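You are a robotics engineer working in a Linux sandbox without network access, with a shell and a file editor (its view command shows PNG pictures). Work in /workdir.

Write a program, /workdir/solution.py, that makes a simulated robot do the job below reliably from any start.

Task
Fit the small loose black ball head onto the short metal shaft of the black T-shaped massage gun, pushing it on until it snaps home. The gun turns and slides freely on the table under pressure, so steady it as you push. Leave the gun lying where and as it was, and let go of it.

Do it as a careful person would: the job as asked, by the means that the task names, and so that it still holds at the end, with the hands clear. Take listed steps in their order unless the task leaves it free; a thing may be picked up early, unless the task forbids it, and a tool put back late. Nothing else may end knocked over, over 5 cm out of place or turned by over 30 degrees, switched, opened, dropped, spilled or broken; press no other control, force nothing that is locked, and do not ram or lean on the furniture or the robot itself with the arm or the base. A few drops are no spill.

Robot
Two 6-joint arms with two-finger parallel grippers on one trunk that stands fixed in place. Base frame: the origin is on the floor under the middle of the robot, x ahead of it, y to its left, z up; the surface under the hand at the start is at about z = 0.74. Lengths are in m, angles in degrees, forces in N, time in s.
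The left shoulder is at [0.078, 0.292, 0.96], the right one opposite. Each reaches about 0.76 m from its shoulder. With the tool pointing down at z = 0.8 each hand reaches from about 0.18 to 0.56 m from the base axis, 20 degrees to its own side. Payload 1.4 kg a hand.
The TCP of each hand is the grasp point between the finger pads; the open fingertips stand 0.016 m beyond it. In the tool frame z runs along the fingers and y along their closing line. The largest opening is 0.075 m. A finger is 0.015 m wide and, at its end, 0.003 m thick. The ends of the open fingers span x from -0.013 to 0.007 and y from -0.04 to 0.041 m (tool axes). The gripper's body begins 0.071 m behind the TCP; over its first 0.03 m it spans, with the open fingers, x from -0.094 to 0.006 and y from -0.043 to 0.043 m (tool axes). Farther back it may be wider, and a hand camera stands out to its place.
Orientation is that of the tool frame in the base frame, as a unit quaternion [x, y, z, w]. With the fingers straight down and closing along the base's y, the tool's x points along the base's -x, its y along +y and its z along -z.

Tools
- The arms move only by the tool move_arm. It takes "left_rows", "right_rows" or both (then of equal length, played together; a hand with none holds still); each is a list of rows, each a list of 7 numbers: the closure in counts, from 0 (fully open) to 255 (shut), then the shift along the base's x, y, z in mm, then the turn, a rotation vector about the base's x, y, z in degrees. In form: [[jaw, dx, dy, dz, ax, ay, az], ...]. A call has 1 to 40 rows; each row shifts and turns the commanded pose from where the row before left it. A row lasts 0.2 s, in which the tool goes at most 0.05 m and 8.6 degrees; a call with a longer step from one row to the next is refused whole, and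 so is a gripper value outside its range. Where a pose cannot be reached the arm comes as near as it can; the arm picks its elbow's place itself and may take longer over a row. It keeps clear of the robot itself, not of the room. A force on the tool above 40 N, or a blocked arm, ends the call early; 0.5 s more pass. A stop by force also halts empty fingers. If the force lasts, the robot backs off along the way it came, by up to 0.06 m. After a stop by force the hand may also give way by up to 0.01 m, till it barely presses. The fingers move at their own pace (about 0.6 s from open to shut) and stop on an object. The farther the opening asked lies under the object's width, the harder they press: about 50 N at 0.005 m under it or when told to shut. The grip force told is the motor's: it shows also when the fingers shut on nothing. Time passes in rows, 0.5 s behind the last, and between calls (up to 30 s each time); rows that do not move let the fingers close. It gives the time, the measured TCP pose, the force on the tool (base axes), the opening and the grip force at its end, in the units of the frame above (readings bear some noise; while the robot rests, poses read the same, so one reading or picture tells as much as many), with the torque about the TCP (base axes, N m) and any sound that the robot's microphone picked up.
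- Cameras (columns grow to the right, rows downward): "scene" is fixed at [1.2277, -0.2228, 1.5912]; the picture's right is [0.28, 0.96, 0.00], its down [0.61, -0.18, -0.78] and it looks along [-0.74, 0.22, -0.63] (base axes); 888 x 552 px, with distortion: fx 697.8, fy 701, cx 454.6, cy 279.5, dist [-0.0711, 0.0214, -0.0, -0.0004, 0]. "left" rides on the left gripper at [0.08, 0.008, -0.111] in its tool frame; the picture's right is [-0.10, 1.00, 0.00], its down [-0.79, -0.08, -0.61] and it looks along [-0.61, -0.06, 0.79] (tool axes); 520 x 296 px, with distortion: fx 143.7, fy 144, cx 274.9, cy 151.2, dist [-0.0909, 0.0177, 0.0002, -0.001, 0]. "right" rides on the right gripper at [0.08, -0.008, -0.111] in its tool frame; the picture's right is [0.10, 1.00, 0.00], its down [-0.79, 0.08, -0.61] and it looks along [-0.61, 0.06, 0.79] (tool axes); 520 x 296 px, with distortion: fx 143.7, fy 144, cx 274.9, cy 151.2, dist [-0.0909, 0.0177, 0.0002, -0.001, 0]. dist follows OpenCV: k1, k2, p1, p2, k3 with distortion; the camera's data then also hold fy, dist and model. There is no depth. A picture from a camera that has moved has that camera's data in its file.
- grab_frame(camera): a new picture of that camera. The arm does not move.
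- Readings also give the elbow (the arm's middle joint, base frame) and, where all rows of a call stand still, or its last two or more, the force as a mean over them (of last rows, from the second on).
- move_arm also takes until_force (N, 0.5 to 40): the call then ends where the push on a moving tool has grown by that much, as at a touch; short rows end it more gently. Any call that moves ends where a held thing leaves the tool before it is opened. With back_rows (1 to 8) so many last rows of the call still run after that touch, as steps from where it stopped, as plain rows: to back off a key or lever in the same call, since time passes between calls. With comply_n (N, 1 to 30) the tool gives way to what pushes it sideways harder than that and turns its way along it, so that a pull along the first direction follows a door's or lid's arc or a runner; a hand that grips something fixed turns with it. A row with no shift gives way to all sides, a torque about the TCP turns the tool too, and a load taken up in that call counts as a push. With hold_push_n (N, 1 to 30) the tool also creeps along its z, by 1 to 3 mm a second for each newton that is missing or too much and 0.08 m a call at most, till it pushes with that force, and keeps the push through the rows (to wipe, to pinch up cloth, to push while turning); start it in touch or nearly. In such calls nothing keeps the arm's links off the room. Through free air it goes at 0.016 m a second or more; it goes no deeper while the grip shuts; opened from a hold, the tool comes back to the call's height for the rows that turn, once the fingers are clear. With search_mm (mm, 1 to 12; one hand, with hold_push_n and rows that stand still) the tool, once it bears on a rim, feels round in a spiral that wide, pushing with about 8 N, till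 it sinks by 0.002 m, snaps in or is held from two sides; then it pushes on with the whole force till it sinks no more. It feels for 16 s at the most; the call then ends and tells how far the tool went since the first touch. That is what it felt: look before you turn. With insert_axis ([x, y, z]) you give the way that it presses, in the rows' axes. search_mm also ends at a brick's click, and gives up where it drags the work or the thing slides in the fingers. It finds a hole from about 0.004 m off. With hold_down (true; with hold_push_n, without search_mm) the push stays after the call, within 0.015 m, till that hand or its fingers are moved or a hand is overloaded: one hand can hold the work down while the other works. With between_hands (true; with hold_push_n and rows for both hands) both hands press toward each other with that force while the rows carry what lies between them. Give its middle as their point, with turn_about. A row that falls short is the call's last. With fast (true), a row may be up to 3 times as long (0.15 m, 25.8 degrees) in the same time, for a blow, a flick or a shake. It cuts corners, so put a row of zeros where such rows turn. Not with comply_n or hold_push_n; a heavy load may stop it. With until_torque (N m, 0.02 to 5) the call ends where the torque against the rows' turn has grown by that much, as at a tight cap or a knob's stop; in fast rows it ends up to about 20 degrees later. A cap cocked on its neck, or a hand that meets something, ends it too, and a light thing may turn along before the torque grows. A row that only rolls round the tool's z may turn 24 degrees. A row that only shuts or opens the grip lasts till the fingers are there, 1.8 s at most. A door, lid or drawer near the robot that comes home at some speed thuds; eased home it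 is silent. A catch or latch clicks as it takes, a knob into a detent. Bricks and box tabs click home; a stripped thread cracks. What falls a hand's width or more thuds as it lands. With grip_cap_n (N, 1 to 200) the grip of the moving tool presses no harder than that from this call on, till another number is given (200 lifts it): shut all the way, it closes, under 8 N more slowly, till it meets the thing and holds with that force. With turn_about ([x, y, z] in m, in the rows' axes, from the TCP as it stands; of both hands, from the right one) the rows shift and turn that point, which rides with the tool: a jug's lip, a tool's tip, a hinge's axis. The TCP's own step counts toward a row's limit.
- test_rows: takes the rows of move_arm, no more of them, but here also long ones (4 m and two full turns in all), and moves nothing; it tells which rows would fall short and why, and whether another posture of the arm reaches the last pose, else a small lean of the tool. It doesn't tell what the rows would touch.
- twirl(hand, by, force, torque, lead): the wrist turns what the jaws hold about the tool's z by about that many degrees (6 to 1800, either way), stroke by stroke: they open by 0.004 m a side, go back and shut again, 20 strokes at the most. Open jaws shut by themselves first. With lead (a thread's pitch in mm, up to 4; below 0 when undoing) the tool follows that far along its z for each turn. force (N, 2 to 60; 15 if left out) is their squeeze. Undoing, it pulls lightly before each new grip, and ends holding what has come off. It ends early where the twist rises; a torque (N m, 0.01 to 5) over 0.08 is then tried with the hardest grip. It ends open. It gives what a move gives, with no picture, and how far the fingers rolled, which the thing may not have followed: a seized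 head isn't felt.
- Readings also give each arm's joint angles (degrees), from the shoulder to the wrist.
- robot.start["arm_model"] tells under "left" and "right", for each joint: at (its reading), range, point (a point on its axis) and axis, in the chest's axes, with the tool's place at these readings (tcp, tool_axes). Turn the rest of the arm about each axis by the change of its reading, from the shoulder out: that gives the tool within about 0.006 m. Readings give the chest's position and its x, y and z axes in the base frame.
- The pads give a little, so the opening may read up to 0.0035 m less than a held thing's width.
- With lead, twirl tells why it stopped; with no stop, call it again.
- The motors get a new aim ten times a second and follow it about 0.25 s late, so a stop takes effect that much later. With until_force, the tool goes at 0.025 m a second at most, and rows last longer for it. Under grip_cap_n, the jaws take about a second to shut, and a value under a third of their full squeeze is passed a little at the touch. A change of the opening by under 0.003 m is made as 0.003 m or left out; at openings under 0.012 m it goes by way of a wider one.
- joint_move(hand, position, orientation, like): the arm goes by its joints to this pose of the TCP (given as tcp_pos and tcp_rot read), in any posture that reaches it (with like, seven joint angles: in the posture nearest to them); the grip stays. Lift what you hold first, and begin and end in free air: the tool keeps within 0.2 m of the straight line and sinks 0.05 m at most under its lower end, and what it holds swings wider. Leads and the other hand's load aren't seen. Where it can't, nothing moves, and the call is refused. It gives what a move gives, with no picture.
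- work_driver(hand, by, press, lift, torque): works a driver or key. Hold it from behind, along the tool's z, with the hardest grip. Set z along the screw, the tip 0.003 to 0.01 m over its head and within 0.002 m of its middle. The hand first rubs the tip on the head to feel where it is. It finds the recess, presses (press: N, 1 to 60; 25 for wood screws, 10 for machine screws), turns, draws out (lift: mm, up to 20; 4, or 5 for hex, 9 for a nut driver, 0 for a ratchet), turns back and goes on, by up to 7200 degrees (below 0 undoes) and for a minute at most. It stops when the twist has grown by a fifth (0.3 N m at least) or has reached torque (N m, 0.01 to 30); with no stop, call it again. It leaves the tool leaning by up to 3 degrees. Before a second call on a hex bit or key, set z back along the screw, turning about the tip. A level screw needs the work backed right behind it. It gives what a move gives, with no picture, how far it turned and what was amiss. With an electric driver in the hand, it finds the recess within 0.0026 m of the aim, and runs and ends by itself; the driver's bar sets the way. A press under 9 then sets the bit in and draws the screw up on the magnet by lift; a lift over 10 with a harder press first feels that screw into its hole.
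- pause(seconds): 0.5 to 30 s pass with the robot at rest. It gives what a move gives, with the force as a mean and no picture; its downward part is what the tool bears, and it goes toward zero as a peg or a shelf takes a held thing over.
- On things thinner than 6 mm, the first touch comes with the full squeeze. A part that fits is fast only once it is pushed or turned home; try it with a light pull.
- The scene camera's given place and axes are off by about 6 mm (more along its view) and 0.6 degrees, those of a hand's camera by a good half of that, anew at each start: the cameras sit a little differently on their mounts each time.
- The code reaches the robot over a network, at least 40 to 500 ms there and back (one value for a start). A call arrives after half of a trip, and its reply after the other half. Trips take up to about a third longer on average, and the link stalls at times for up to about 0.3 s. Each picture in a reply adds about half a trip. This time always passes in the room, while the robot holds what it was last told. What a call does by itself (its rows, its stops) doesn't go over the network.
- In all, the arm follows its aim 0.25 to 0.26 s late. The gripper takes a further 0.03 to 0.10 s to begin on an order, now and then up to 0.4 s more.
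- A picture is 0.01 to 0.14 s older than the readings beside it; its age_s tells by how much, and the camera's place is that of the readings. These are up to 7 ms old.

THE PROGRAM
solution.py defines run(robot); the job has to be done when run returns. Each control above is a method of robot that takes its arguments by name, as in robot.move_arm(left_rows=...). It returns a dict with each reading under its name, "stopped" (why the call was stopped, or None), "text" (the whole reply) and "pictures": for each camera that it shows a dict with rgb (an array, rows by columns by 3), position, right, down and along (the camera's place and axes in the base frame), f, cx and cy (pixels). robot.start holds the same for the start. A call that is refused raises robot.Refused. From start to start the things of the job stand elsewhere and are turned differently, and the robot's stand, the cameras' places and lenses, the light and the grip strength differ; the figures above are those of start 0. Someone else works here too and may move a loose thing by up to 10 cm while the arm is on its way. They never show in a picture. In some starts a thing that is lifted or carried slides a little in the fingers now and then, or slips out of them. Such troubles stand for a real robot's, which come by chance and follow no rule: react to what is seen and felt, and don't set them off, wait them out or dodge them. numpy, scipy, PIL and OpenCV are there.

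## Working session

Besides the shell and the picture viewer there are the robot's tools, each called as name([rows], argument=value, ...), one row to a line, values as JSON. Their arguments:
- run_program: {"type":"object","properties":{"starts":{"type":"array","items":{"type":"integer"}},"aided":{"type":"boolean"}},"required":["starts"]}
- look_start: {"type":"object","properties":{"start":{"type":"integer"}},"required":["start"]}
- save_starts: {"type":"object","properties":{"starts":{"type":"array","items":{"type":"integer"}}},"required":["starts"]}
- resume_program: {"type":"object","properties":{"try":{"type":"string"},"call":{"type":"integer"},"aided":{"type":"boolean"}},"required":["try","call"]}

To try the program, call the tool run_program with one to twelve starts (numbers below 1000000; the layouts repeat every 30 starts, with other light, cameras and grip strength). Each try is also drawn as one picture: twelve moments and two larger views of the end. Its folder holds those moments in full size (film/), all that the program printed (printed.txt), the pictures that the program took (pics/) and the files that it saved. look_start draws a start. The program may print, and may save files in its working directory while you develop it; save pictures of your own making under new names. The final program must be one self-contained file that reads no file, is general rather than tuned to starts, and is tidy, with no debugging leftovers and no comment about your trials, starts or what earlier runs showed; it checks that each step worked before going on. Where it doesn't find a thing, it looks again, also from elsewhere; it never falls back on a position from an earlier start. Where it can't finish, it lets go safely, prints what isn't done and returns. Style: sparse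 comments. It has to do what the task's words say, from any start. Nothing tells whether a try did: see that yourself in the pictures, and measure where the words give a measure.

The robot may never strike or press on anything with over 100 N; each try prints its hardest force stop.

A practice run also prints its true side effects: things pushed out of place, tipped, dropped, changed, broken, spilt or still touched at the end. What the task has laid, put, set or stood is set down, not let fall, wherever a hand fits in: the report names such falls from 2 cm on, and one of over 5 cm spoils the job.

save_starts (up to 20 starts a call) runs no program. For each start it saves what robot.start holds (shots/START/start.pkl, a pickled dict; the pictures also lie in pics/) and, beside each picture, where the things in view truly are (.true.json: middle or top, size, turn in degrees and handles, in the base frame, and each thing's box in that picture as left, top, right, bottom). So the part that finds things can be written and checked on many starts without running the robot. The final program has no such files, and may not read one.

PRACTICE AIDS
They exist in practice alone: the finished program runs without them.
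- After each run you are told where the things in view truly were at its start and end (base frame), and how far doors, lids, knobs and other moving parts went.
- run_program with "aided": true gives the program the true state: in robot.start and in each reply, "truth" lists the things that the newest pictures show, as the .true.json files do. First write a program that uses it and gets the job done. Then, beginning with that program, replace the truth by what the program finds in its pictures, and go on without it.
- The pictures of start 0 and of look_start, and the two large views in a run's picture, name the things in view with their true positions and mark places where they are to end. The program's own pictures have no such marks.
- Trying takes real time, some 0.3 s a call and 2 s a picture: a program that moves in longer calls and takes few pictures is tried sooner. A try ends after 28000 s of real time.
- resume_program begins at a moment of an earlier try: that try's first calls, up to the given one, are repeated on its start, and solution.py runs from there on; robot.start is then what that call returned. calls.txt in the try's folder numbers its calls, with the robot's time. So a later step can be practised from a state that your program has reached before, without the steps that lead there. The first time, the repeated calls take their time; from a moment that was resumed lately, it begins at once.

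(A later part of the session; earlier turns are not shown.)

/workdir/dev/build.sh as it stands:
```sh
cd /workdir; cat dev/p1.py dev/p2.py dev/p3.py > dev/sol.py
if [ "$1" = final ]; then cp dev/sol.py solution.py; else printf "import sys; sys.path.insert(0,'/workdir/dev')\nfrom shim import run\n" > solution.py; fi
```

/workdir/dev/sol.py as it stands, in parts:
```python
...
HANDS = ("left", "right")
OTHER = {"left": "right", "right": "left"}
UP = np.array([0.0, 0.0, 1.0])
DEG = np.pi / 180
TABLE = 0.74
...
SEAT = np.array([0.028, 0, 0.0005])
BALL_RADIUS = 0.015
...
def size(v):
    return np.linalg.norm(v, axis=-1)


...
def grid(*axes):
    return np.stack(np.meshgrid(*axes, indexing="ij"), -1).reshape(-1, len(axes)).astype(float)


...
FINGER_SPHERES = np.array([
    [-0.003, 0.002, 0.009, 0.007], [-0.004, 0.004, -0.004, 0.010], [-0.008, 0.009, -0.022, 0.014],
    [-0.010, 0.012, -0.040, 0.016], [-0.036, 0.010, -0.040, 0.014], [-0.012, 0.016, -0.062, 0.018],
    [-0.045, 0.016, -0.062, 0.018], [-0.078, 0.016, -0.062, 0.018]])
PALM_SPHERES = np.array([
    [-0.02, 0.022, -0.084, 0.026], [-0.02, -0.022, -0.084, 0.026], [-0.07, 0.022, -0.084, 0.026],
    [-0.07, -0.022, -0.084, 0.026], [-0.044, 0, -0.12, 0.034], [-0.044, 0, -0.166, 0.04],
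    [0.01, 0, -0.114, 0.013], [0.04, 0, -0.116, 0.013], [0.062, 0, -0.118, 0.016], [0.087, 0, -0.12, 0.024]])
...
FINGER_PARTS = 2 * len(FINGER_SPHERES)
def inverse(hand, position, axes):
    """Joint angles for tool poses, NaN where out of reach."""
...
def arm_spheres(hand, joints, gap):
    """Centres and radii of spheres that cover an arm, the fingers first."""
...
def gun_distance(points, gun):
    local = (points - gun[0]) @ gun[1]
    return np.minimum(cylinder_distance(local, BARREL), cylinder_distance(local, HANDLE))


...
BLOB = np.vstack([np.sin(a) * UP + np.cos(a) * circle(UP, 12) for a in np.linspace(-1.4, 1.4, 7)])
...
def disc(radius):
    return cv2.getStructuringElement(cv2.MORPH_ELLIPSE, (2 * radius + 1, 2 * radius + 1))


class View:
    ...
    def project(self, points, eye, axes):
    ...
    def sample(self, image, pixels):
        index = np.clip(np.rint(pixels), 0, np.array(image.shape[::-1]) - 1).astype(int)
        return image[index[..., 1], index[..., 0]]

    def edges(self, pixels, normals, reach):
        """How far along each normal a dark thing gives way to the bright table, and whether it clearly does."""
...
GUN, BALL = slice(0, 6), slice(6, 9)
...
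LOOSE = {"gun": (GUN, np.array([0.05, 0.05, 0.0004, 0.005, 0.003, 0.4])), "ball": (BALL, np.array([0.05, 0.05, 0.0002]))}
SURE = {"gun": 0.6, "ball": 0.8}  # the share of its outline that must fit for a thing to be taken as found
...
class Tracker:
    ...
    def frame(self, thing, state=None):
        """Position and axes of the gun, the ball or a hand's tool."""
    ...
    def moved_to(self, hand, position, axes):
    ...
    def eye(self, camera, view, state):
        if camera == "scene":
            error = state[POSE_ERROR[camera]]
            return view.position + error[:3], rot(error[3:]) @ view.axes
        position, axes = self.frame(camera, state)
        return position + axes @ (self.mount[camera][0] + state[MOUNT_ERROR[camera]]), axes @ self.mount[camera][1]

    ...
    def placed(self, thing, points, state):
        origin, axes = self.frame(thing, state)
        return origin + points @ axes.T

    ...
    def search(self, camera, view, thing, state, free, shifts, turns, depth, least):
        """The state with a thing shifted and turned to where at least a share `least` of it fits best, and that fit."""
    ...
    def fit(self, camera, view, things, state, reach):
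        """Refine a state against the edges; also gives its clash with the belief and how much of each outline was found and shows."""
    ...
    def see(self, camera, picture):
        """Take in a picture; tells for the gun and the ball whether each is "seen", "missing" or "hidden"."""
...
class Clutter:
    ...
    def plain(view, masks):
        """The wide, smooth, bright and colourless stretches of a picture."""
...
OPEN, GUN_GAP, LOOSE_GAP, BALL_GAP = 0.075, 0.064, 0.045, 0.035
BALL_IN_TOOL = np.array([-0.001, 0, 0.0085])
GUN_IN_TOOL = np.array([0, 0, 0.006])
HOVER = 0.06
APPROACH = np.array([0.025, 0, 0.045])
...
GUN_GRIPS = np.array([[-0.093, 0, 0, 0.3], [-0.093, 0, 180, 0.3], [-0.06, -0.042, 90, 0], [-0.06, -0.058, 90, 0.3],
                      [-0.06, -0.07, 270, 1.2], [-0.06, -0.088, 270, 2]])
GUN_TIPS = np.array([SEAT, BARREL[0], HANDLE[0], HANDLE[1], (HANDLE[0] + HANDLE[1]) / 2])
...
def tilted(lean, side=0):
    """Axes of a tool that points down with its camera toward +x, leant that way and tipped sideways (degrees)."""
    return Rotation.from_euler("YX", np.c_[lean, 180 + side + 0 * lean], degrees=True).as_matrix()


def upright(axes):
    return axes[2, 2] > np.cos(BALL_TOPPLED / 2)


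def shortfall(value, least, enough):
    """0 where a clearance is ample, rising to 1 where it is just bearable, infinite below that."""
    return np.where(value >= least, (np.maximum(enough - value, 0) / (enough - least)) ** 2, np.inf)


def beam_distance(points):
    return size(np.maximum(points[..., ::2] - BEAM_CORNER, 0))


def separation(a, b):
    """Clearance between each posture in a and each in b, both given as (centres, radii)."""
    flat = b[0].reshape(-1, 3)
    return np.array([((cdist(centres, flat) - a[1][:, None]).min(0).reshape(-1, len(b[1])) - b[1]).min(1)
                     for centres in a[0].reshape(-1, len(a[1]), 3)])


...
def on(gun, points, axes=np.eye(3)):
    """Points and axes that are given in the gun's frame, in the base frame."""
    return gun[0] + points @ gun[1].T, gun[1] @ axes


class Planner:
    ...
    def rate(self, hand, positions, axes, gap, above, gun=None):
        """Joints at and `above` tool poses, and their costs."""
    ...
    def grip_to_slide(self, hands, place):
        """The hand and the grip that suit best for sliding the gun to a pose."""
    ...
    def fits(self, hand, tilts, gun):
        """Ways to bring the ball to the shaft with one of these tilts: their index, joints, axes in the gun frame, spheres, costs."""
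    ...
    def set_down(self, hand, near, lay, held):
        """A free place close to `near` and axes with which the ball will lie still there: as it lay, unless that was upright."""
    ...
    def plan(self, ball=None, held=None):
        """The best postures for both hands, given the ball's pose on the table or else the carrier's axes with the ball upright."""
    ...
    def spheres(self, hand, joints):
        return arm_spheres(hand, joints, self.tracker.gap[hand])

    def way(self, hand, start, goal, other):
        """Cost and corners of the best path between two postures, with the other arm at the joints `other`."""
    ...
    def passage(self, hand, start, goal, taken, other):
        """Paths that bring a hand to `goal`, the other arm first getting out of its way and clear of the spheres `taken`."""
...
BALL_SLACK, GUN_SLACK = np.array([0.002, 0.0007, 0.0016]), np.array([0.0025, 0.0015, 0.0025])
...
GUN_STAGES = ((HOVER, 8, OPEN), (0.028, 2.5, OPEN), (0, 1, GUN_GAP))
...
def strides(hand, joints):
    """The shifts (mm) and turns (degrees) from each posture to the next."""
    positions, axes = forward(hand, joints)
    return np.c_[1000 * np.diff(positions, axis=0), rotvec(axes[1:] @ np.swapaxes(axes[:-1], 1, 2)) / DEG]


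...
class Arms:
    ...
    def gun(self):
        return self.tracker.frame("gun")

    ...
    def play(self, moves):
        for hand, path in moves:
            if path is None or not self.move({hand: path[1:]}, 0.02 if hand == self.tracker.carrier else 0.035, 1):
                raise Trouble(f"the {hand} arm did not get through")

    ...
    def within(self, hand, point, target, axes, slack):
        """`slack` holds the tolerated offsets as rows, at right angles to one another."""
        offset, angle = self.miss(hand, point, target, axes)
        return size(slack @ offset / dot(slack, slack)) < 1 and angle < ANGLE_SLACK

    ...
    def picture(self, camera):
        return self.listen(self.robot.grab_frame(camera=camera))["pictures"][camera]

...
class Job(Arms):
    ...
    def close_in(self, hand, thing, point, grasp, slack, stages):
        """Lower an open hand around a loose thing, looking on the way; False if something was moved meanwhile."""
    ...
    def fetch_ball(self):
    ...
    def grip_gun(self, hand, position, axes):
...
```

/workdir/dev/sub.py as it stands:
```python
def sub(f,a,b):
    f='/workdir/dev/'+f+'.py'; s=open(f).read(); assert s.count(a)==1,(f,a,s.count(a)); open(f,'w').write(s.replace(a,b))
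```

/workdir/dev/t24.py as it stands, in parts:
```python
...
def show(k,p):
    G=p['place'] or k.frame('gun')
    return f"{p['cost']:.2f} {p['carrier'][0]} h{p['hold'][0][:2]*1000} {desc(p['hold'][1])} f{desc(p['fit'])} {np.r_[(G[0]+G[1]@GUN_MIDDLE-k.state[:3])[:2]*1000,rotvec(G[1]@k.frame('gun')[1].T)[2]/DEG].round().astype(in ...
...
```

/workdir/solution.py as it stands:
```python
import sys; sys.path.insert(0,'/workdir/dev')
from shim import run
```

```bash
cd /workdir/dev; for f in p1 p2 p3; do awk -v f=$f 'length>120{print f":"NR": "$0}' $f.py; done
```

```text
p1:168:     return centres, np.r_[FINGER_SPHERES[:, 3], FINGER_SPHERES[:, 3], PALM_SPHERES[:, 3], 0.042, 0.048, 0.04, [0.052] * 7]
p1:303: LOOSE = {"gun": (GUN, np.array([0.05, 0.05, 0.0004, 0.005, 0.003, 0.4])), "ball": (BALL, np.array([0.05, 0.05, 0.0002]))}
p1:310:     return [*state[:2], TABLE + 0.0203, 0.02, 0, state[5]] if thing == "gun" else [*state[BALL][:2], TABLE + BALL_RADIUS]
p1:316:     The gun is its middle with roll, pitch and yaw; the ball is in the frame of its bearer, a hand or the gun, if it has one.
p1:364:             self.moved_to(hand, np.array(reply[hand + "_tcp_pos"]), Rotation.from_quat(reply[hand + "_tcp_rot"]).as_matrix())
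p1:474:             bodies[hand] += [centre + radius * BLOB for centre, radius in zip(centres[FINGER_PARTS:], radii[FINGER_PARTS:])
p1:481:                     cv2.fillConvexPoly(masks[thing], cv2.convexHull(np.rint(view.project(cloud, eye, axes)).astype(np.int32)), 1)
p1:491:         """For each shift of a thing, how well a dark-on-bright outline fits there (1 at best) and how much of it shows."""
p1:497:         inner, outer = (view.project(self.placed(thing, (points + k * normals)[::skip], state) + shifts[:, None], eye, axes)
p1:511:             score = np.where((fit > (0.3 if thing in self.gripped else 0.55)) & (shown > least), fit * np.sqrt(shown), 0)
p1:529:         rough, better = self.search(camera, view, thing, lying, free, shifts, np.arange(-swing, swing + 1, 10) * DEG, step + 0.001, 0.45)
p1:545:         """Refine a state against the edges; also gives its clash with the belief and how much of each outline was found and shows."""
p1:555:                 points = [self.placed(thing, points + out * normals, state) for thing, (points, normals) in outlines.items()]
p1:606:             state, cov, clash, found = max(fits, key=lambda fit: sum(good for good, _ in fit[3].values()) - 0.003 * fit[2])
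p1:608:             poor = [thing for thing in things if found[thing][0] < max(0.08, (SURE[thing] if thing in anew else 0.45) * found[thing][1])]
p1:633:     """Whatever else may stand on the table: all the space through which no picture has shown something plain and bright."""
p1:652:         patches = cv2.connectedComponents(cv2.morphologyEx(plain.astype(np.uint8), cv2.MORPH_OPEN, disc(len(grey) // 30)))[1]
p1:659:         self.solid &= ~view.sample(plain, view.project(self.cells, eye, axes)) | ((self.cells - eye) @ axes[:, 2] < 0.05)
p2:65:         return centres[..., 2] - TABLE - radii, gun_distance(centres, gun or self.tracker.frame("gun")) - radii, beam_distance(centres) - radii
p2:85:         cost = self.rate(hand, *on(gun, positions, axes), GUN_GAP, HOVER * UP)[2] + grips[:, 3] + (lean / 70) ** 2 + (side / 30) ** 2
p2:110:         """Ways to bring the ball to the shaft with one of these tilts: their index, joints, axes in the gun frame, spheres, costs."""
p2:117:         joints, raised, cost = self.rate(hand, *on(gun, SEAT - axes @ BALL_IN_TOOL, axes), BALL_GAP, gun[1] @ APPROACH, gun)
p2:131:         """A free place close to `near` and axes with which the ball will lie still there: as it lay, unless that was upright."""
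p2:137:         cost = self.rate(hand, places - axes @ BALL_IN_TOOL, axes, LOOSE_GAP, HOVER * UP)[2] + 10 * np.hypot(x, y) + axes[:, 2, 2]
p2:151:         """The best postures for both hands, given the ball's pose on the table or else the carrier's axes with the ball upright."""
p2:153:         carriers, tilts = (HANDS, tilted(np.arange(-30, 46, 5))) if held is None else ([self.tracker.carrier], held[None])
p2:173:                 apart = separation(arm_spheres(OTHER[carrier], hold_joints[i], 0.045), (fit_spheres[0][hopeful], fit_spheres[1]))[0]
p2:177:                     best = {"cost": cost.min(), "carrier": carrier, "hold": (positions[i], hold_axes[i]), "fit": fit_axes[j],
p2:200:             centres, radii = self.spheres(hand, np.vstack([np.linspace(a, b, 48 // (len(path) - 1)) for a, b in zip(path, path[1:])]))
p2:206:             if cost < best[0] and min(table.min(), gun.min()) > -0.005 and all(gaps.min() > min(0.012, gaps[0] - 0.003) for gaps in (arm, beam)):
p2:211:         """Paths that bring a hand to `goal`, the other arm first getting out of its way and clear of the spheres `taken`."""
p2:216:         asides = inverse(OTHER[hand], position + np.outer(offsets[:, 0], UP) + np.outer(offsets[:, 1], inward), axes + np.zeros((len(offsets), 1, 1)))
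p2:227:                 first, second = self.way(OTHER[hand], other, asides[i], start) if i else (0, None), self.way(hand, start, goal, asides[i])
p2:229:                     best = costs[i] + 0.3 * first[0] + second[0], [(OTHER[hand], first[1])] * bool(i) + [(hand, second[1])]
p3:72:             count = int(max(10 * max(size(steps[:, :3]).max() / 1000 / step, size(steps[:, 3:]).max() / 7) for steps in rough)) + 1
p3:75:         rows = {hand + "_rows": [[self.jaw[hand], *row] for row in steps + [[0] * 6] * still] for hand, steps in rows.items()}
p3:79:             short = [hand for hand in paths if reply["stopped"] or any(key.startswith(hand + " hand out of reach") for key in reply)]
p3:81:                 self.aim.update({hand: self.tracker.joints(hand) if hand in short else corners[hand][-1] for hand in paths})
p3:112:             self.play(self.planner.passage(hand, self.aim[hand], goal, self.planner.spheres(hand, np.array([goal, target])), other))
p3:117:         taken = np.concatenate([centres, [on(gun, GUN_TIPS)[0] for gun in guns]], 1), np.r_[radii, [0.04] * len(GUN_TIPS)]
p3:156:             if stuck or self.within(hand, point, target, axes, slack) or (self.snapped and hand == self.tracker.carrier):
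p3:171:         reports = [self.tracker.see(camera, self.picture(camera)) for camera in sorted(cameras, key=lambda camera: camera != self.tracker.carrier)]
p3:172:         return {thing: max((report[thing] for report in reports), key=("hidden", "missing", "seen").index) for thing in LOOSE}
p3:219:         """Steer an open hand to a height over its grasp; tells what its camera made of the things, or None if one was moved."""
p3:255:             if self.close_in(hand, "ball", BALL_IN_TOOL, lambda: (self.tracker.frame("ball")[0], self.plan["pick"]), BALL_SLACK, BALL_STAGES):
p3:295:         if not self.close_in(hand, "gun", GUN_IN_TOOL, lambda: on(self.gun, position + axes @ GUN_IN_TOOL, axes), GUN_SLACK, GUN_STAGES):
p3:465:             self.grip_gun(*self.planner.grip_to_slide([hand for hand in HANDS if hand != self.tracker.carrier], self.gun_rest))
```

```bash
cd /workdir/dev; cp sol.py before_tidy.py; cat > /tmp/e.py <<'EOF'
from sub import sub
# ---- p1
sub('p1', "    return centres, np.r_[FINGER_SPHERES[:, 3], FINGER_SPHERES[:, 3], PALM_SPHERES[:, 3], 0.042, 0.048, 0.04, [0.052] * 7]",
 "    return centres, np.r_[np.tile(FINGER_SPHERES[:, 3], 2), PALM_SPHERES[:, 3], 0.042, 0.048, 0.04, [0.052] * 7]")
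sub('p1', '''0.003, 0.4])), "ball": (BALL''', '''0.003, 0.4])),
         "ball": (BALL''')
sub('p1', '''    return [*state[:2], TABLE + 0.0203, 0.02, 0, state[5]] if thing == "gun" else [*state[BALL][:2], TABLE + BALL_RADIUS]''',
'''    if thing == "gun":
        return [*state[:2], TABLE + 0.0203, 0.02, 0, state[5]]
    return [*state[BALL][:2], TABLE + BALL_RADIUS]''')
sub('p1', "    The gun is its middle with roll, pitch and yaw; the ball is in the frame of its bearer, a hand or the gun, if it has one.",
 "    The gun is its middle with roll, pitch and yaw. The ball is in the frame of its bearer (a hand or the gun), if any.")
sub('p1', '''            self.moved_to(hand, np.array(reply[hand + "_tcp_pos"]), Rotation.from_quat(reply[hand + "_tcp_rot"]).as_matrix())''',
'''            axes = Rotation.from_quat(reply[hand + "_tcp_rot"]).as_matrix()
            self.moved_to(hand, np.array(reply[hand + "_tcp_pos"]), axes)''')
sub('p1', '''            bodies[hand] += [centre + radius * BLOB for centre, radius in zip(centres[FINGER_PARTS:], radii[FINGER_PARTS:])
''', '''            bodies[hand] += [centre + radius * BLOB for centre, radius in list(zip(centres, radii))[FINGER_PARTS:]
''')
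sub('p1', '''                    cv2.fillConvexPoly(masks[thing], cv2.convexHull(np.rint(view.project(cloud, eye, axes)).astype(np.int32)), 1)''',
'''                    pixels = np.rint(view.project(cloud, eye, axes)).astype(np.int32)
                    cv2.fillConvexPoly(masks[thing], cv2.convexHull(pixels), 1)''')
sub('p1', "For each shift of a thing, how well a dark-on-bright outline fits there (1 at best) and how much of it shows.",
 "For each shift of a thing, how well its dark-on-bright outline fits (1 at best) and how much of it shows.")
sub('p1', '''        inner, outer = (view.project(self.placed(thing, (points + k * normals)[::skip], state) + shifts[:, None], eye, axes)
                        for k in (-depth, depth))
''', '''        rims = [self.placed(thing, (points + k * normals)[::skip], state) for k in (-depth, depth)]
        inner, outer = (view.project(rim + shifts[:, None], eye, axes) for rim in rims)
''')
sub('p1', '''            score = np.where((fit > (0.3 if thing in self.gripped else 0.55)) & (shown > least), fit * np.sqrt(shown), 0)
''', '''            fair = (fit > (0.3 if thing in self.gripped else 0.55)) & (shown > least)
            score = np.where(fair, fit * np.sqrt(shown), 0)
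''')
sub('p1', '''        rough, better = self.search(camera, view, thing, lying, free, shifts, np.arange(-swing, swing + 1, 10) * DEG, step + 0.001, 0.45)
''', '''        turns = np.arange(-swing, swing + 1, 10) * DEG
        rough, better = self.search(camera, view, thing, lying, free, shifts, turns, step + 0.001, 0.45)
''')
sub('p1', '''"""Refine a state against the edges; also gives its clash with the belief and how much of each outline was found and shows."""''',
'''"""Refine a state against the edges.

        Also gives its covariance, its clash with the belief, and the shares of each outline that fit and that show.
        """''')
sub('p1', '''                points = [self.placed(thing, points + out * normals, state) for thing, (points, normals) in outlines.items()]
''', '''                points = [self.placed(thing, rim + out * outward, state) for thing, (rim, outward) in outlines.items()]
''')
sub('p1', '''            state, cov, clash, found = max(fits, key=lambda fit: sum(good for good, _ in fit[3].values()) - 0.003 * fit[2])
''', '''            merits = [sum(good for good, _ in found.values()) - 0.003 * clash for _, _, clash, found in fits]
            state, cov, clash, found = fits[np.argmax(merits)]
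''')
sub('p1', '''            poor = [thing for thing in things if found[thing][0] < max(0.08, (SURE[thing] if thing in anew else 0.45) * found[thing][1])]
''', '''            poor = [thing for thing in things
                    if found[thing][0] < max(0.08, (SURE[thing] if thing in anew else 0.45) * found[thing][1])]
''')
sub('p1', "Whatever else may stand on the table: all the space through which no picture has shown something plain and bright.",
 "Whatever else may stand on the table: all space through which no picture has shown something plain and bright.")
sub('p1', '''        patches = cv2.connectedComponents(cv2.morphologyEx(plain.astype(np.uint8), cv2.MORPH_OPEN, disc(len(grey) // 30)))[1]
''', '''        wide = cv2.morphologyEx(plain.astype(np.uint8), cv2.MORPH_OPEN, disc(len(grey) // 30))
        patches = cv2.connectedComponents(wide)[1]
''')
sub('p1', '''        self.solid &= ~view.sample(plain, view.project(self.cells, eye, axes)) | ((self.cells - eye) @ axes[:, 2] < 0.05)
''', '''        ahead = (self.cells - eye) @ axes[:, 2] >= 0.05
        self.solid &= ~(ahead & view.sample(plain, view.project(self.cells, eye, axes)))
''')
# ---- p2
sub('p2', '''        return centres[..., 2] - TABLE - radii, gun_distance(centres, gun or self.tracker.frame("gun")) - radii, beam_distance(centres) - radii
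''', '''        gun = gun or self.tracker.frame("gun")
        return centres[..., 2] - TABLE - radii, gun_distance(centres, gun) - radii, beam_distance(centres) - radii
''')
sub('p2', '''HOVER * UP)[2] + grips[:, 3] + (lean / 70) ** 2 + (side / 30) ** 2
''', '''HOVER * UP)[2]
        cost += grips[:, 3] + (lean / 70) ** 2 + (side / 30) ** 2
''')
sub('p2', "Ways to bring the ball to the shaft with one of these tilts: their index, joints, axes in the gun frame, spheres, costs.",
 "Ways to bring the ball to the shaft: the index of the tilt, joints, axes in the gun frame, spheres, costs.")
sub('p2', '''        joints, raised, cost = self.rate(hand, *on(gun, SEAT - axes @ BALL_IN_TOOL, axes), BALL_GAP, gun[1] @ APPROACH, gun)
''', '''        poses = on(gun, SEAT - axes @ BALL_IN_TOOL, axes)
        joints, raised, cost = self.rate(hand, *poses, BALL_GAP, gun[1] @ APPROACH, gun)
''')
sub('p2', "A free place close to `near` and axes with which the ball will lie still there: as it lay, unless that was upright.",
 "A free place close to `near`, and axes at which the ball lies still: as it lay, unless that was upright.")
sub('p2', '''LOOSE_GAP, HOVER * UP)[2] + 10 * np.hypot(x, y) + axes[:, 2, 2]
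        cost += 2 * shortfall(gun_distance(places, self.tracker.frame("gun")), 0.025, 0.08)
''', '''LOOSE_GAP, HOVER * UP)[2] + axes[:, 2, 2]
        cost += 10 * np.hypot(x, y) + 2 * shortfall(gun_distance(places, self.tracker.frame("gun")), 0.025, 0.08)
''')
sub('p2', "The best postures for both hands, given the ball's pose on the table or else the carrier's axes with the ball upright.",
 "The best postures for both hands, given the ball's pose on the table or the carrier's axes with it upright.")
sub('p2', '''        carriers, tilts = (HANDS, tilted(np.arange(-30, 46, 5))) if held is None else ([self.tracker.carrier], held[None])
''', '''        carriers, tilts = (HANDS, tilted(LEANS)) if held is None else ([self.tracker.carrier], held[None])
''')
sub('p2', "grid(range(len(GUN_GRIPS)), range(-30, 46, 5), range(-16, 17, 8)).T", "grid(range(len(GUN_GRIPS)), LEANS, range(-16, 17, 8)).T")
sub('p2', "HOVER = 0.06\n", "HOVER = 0.06\nLEANS = np.arange(-30, 46, 5)\n")
sub('p2', '''                apart = separation(arm_spheres(OTHER[carrier], hold_joints[i], 0.045), (fit_spheres[0][hopeful], fit_spheres[1]))[0]
''', '''                holder = arm_spheres(OTHER[carrier], hold_joints[i], LOOSE_GAP)
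                apart = separation(holder, (fit_spheres[0][hopeful], fit_spheres[1]))[0]
''')
sub('p2', '''                    best = {"cost": cost.min(), "carrier": carrier, "hold": (positions[i], hold_axes[i]), "fit": fit_axes[j],
                            "pick": pick_axes[tilt[j], pick_cost[j].argmin()] if held is None else held,
                            "place": place if detour else None}
''', '''                    best = {"cost": cost.min(), "carrier": carrier, "place": place if detour else None,
                            "hold": (positions[i], hold_axes[i]), "fit": fit_axes[j],
                            "pick": pick_axes[tilt[j], pick_cost[j].argmin()] if held is None else held}
''')
sub('p2', '''            centres, radii = self.spheres(hand, np.vstack([np.linspace(a, b, 48 // (len(path) - 1)) for a, b in zip(path, path[1:])]))
''', '''            legs = [np.linspace(a, b, 48 // (len(path) - 1)) for a, b in zip(path, path[1:])]
            centres, radii = self.spheres(hand, np.vstack(legs))
''')
sub('p2', '''            if cost < best[0] and min(table.min(), gun.min()) > -0.005 and all(gaps.min() > min(0.012, gaps[0] - 0.003) for gaps in (arm, beam)):
''', '''            clear_of_robot = all(gaps.min() > min(0.012, gaps[0] - 0.003) for gaps in (arm, beam))
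            if cost < best[0] and min(table.min(), gun.min()) > -0.005 and clear_of_robot:
''')
sub('p2', "Paths that bring a hand to `goal`, the other arm first getting out of its way and clear of the spheres `taken`.",
 "Paths that bring a hand to `goal`, the other arm first getting out of its way and of the spheres `taken`.")
sub('p2', '''        asides = inverse(OTHER[hand], position + np.outer(offsets[:, 0], UP) + np.outer(offsets[:, 1], inward), axes + np.zeros((len(offsets), 1, 1)))
''', '''        asides = inverse(OTHER[hand], position + offsets[:, :2] @ [UP, inward], np.tile(axes, (len(offsets), 1, 1)))
''')
sub('p2', '''                first, second = self.way(OTHER[hand], other, asides[i], start) if i else (0, None), self.way(hand, start, goal, asides[i])
                if costs[i] + 0.3 * first[0] + second[0] < best[0]:
                    best = costs[i] + 0.3 * first[0] + second[0], [(OTHER[hand], first[1])] * bool(i) + [(hand, second[1])]
''', '''                first = self.way(OTHER[hand], other, asides[i], start) if i else (0, None)
                second = self.way(hand, start, goal, asides[i])
                cost = costs[i] + 0.3 * first[0] + second[0]
                if cost < best[0]:
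                    best = cost, [(OTHER[hand], first[1])] * bool(i) + [(hand, second[1])]
''')
# ---- p3
sub('p3', '''            rough = [strides(hand, np.linspace(*path[leg:leg + 2], 11)) for hand, path in corners.items()]
            count = int(max(10 * max(size(steps[:, :3]).max() / 1000 / step, size(steps[:, 3:]).max() / 7) for steps in rough)) + 1
''', '''            tenths = np.vstack([strides(hand, np.linspace(*path[leg:leg + 2], 11)) for hand, path in corners.items()])
            count = int(10 * max(size(tenths[:, :3]).max() / 1000 / step, size(tenths[:, 3:]).max() / 7)) + 1
''')
sub('p3', '''        rows = {hand + "_rows": [[self.jaw[hand], *row] for row in steps + [[0] * 6] * still] for hand, steps in rows.items()}
''', '''        rows = {hand + "_rows": [[self.jaw[hand], *row] for row in rows[hand] + [[0] * 6] * still] for hand in paths}
''')
sub('p3', '''            short = [hand for hand in paths if reply["stopped"] or any(key.startswith(hand + " hand out of reach") for key in reply)]
            if short:
                self.aim.update({hand: self.tracker.joints(hand) if hand in short else corners[hand][-1] for hand in paths})
''', '''            short = [hand for hand in paths
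                     if reply["stopped"] or any(key.startswith(hand + " hand out of reach") for key in reply)]
            if short:
                for hand in paths:
                    self.aim[hand] = self.tracker.joints(hand) if hand in short else corners[hand][-1]
''')
sub('p3', '''            self.play(self.planner.passage(hand, self.aim[hand], goal, self.planner.spheres(hand, np.array([goal, target])), other))
''', '''            taken = self.planner.spheres(hand, np.array([goal, target]))
            self.play(self.planner.passage(hand, self.aim[hand], goal, taken, other))
''')
sub('p3', '''        taken = np.concatenate([centres, [on(gun, GUN_TIPS)[0] for gun in guns]], 1), np.r_[radii, [0.04] * len(GUN_TIPS)]
''', '''        tips = [on(gun, GUN_TIPS)[0] for gun in guns]
        taken = np.concatenate([centres, tips], 1), np.r_[radii, [0.04] * len(GUN_TIPS)]
''')
sub('p3', '''            if stuck or self.within(hand, point, target, axes, slack) or (self.snapped and hand == self.tracker.carrier):
''', '''            home = self.snapped and hand == self.tracker.carrier
            if stuck or home or self.within(hand, point, target, axes, slack):
''')
sub('p3', '''        reports = [self.tracker.see(camera, self.picture(camera)) for camera in sorted(cameras, key=lambda camera: camera != self.tracker.carrier)]
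        return {thing: max((report[thing] for report in reports), key=("hidden", "missing", "seen").index) for thing in LOOSE}
''', '''        cameras = sorted(cameras, key=lambda camera: camera != self.tracker.carrier)
        reports = [self.tracker.see(camera, self.picture(camera)) for camera in cameras]
        telling = ("hidden", "missing", "seen").index
        return {thing: max((report[thing] for report in reports), key=telling) for thing in LOOSE}
''')
sub('p3', "Steer an open hand to a height over its grasp; tells what its camera made of the things, or None if one was moved.",
 "Steer an open hand to a height over its grasp; gives its camera's report, or None if a thing was moved.")
sub('p3', '''    def fetch_ball(self):
        for _ in range(6):''', '''    def fetch_ball(self):
        def grasp():
            return self.tracker.frame("ball")[0], self.plan["pick"]
        for _ in range(6):''')
sub('p3', '''lambda: (self.tracker.frame("ball")[0], self.plan["pick"]), BALL_SLACK''', 'grasp, BALL_SLACK')
sub('p3', '''        if not self.close_in(hand, "gun", GUN_IN_TOOL, lambda: on(self.gun, position + axes @ GUN_IN_TOOL, axes), GUN_SLACK, GUN_STAGES):
''', '''        def grasp():
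            return on(self.gun, position + axes @ GUN_IN_TOOL, axes)
        if not self.close_in(hand, "gun", GUN_IN_TOOL, grasp, GUN_SLACK, GUN_STAGES):
''')
sub('p3', '''            self.grip_gun(*self.planner.grip_to_slide([hand for hand in HANDS if hand != self.tracker.carrier], self.gun_rest))
''', '''            empty = [hand for hand in HANDS if hand != self.tracker.carrier]
            self.grip_gun(*self.planner.grip_to_slide(empty, self.gun_rest))
''')
EOF
PYTHONPATH=. python /tmp/e.py; cd /workdir; bash dev/build.sh; awk 'length>120{print NR": "$0}' dev/sol.py; wc -l dev/sol.py
cat > /tmp/cmp.py <<'EOF'
import sys,pickle,numpy as np
sys.path.insert(0,'/workdir/dev')
import sol,before_tidy
st,EV=pickle.load(open('/workdir/runs/052_start119/events.pkl','rb'))
out=[]
for m in (sol,before_tidy):
    class R: start=st
    j=m.Job(R); p=j.planner.plan((j.tracker.frame('ball')[0],np.eye(3)))
    goal=m.inverse(p['carrier'],j.tracker.frame('ball')[0]+[0,0,.06],p['pick'])
    w=j.planner.passage(p['carrier'],j.aim[p['carrier']],goal,j.planner.spheres(p['carrier'],goal[None]),j.aim[m.OTHER[p['carrier']]])
    out.append((j.tracker.state,p['cost'],j.planner.clutter.distances,np.vstack([x[1] for x in w]),j.planner.set_down(p['carrier'],j.tracker.frame('ball')[0],np.eye(3),p['pick'])[1]))
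print([float(np.abs(np.subtract(a,b)).max()) for a,b in zip(*out)])
EOF
python /tmp/cmp.py
```

```text
841:         """The best postures for both hands, given the ball's pose on the table or the carrier's axes with it upright."""
1478 dev/sol.py
[0.0, 0.0, 0.0, 0.0, 0.0]
```

```bash
cd /workdir/dev; cat > /tmp/e.py <<'EOF'
from sub import sub
sub('p2', "The best postures for both hands, given the ball's pose on the table or the carrier's axes with it upright.",
 "The best postures for both hands, given the lying ball's pose or the carrier's axes with the ball upright.")
EOF
PYTHONPATH=. python /tmp/e.py; cd /workdir; bash dev/build.sh final; awk 'length>120' solution.py | wc -l; grep -nE 'truth|open\(|pickle' solution.py
```

```text
0
```

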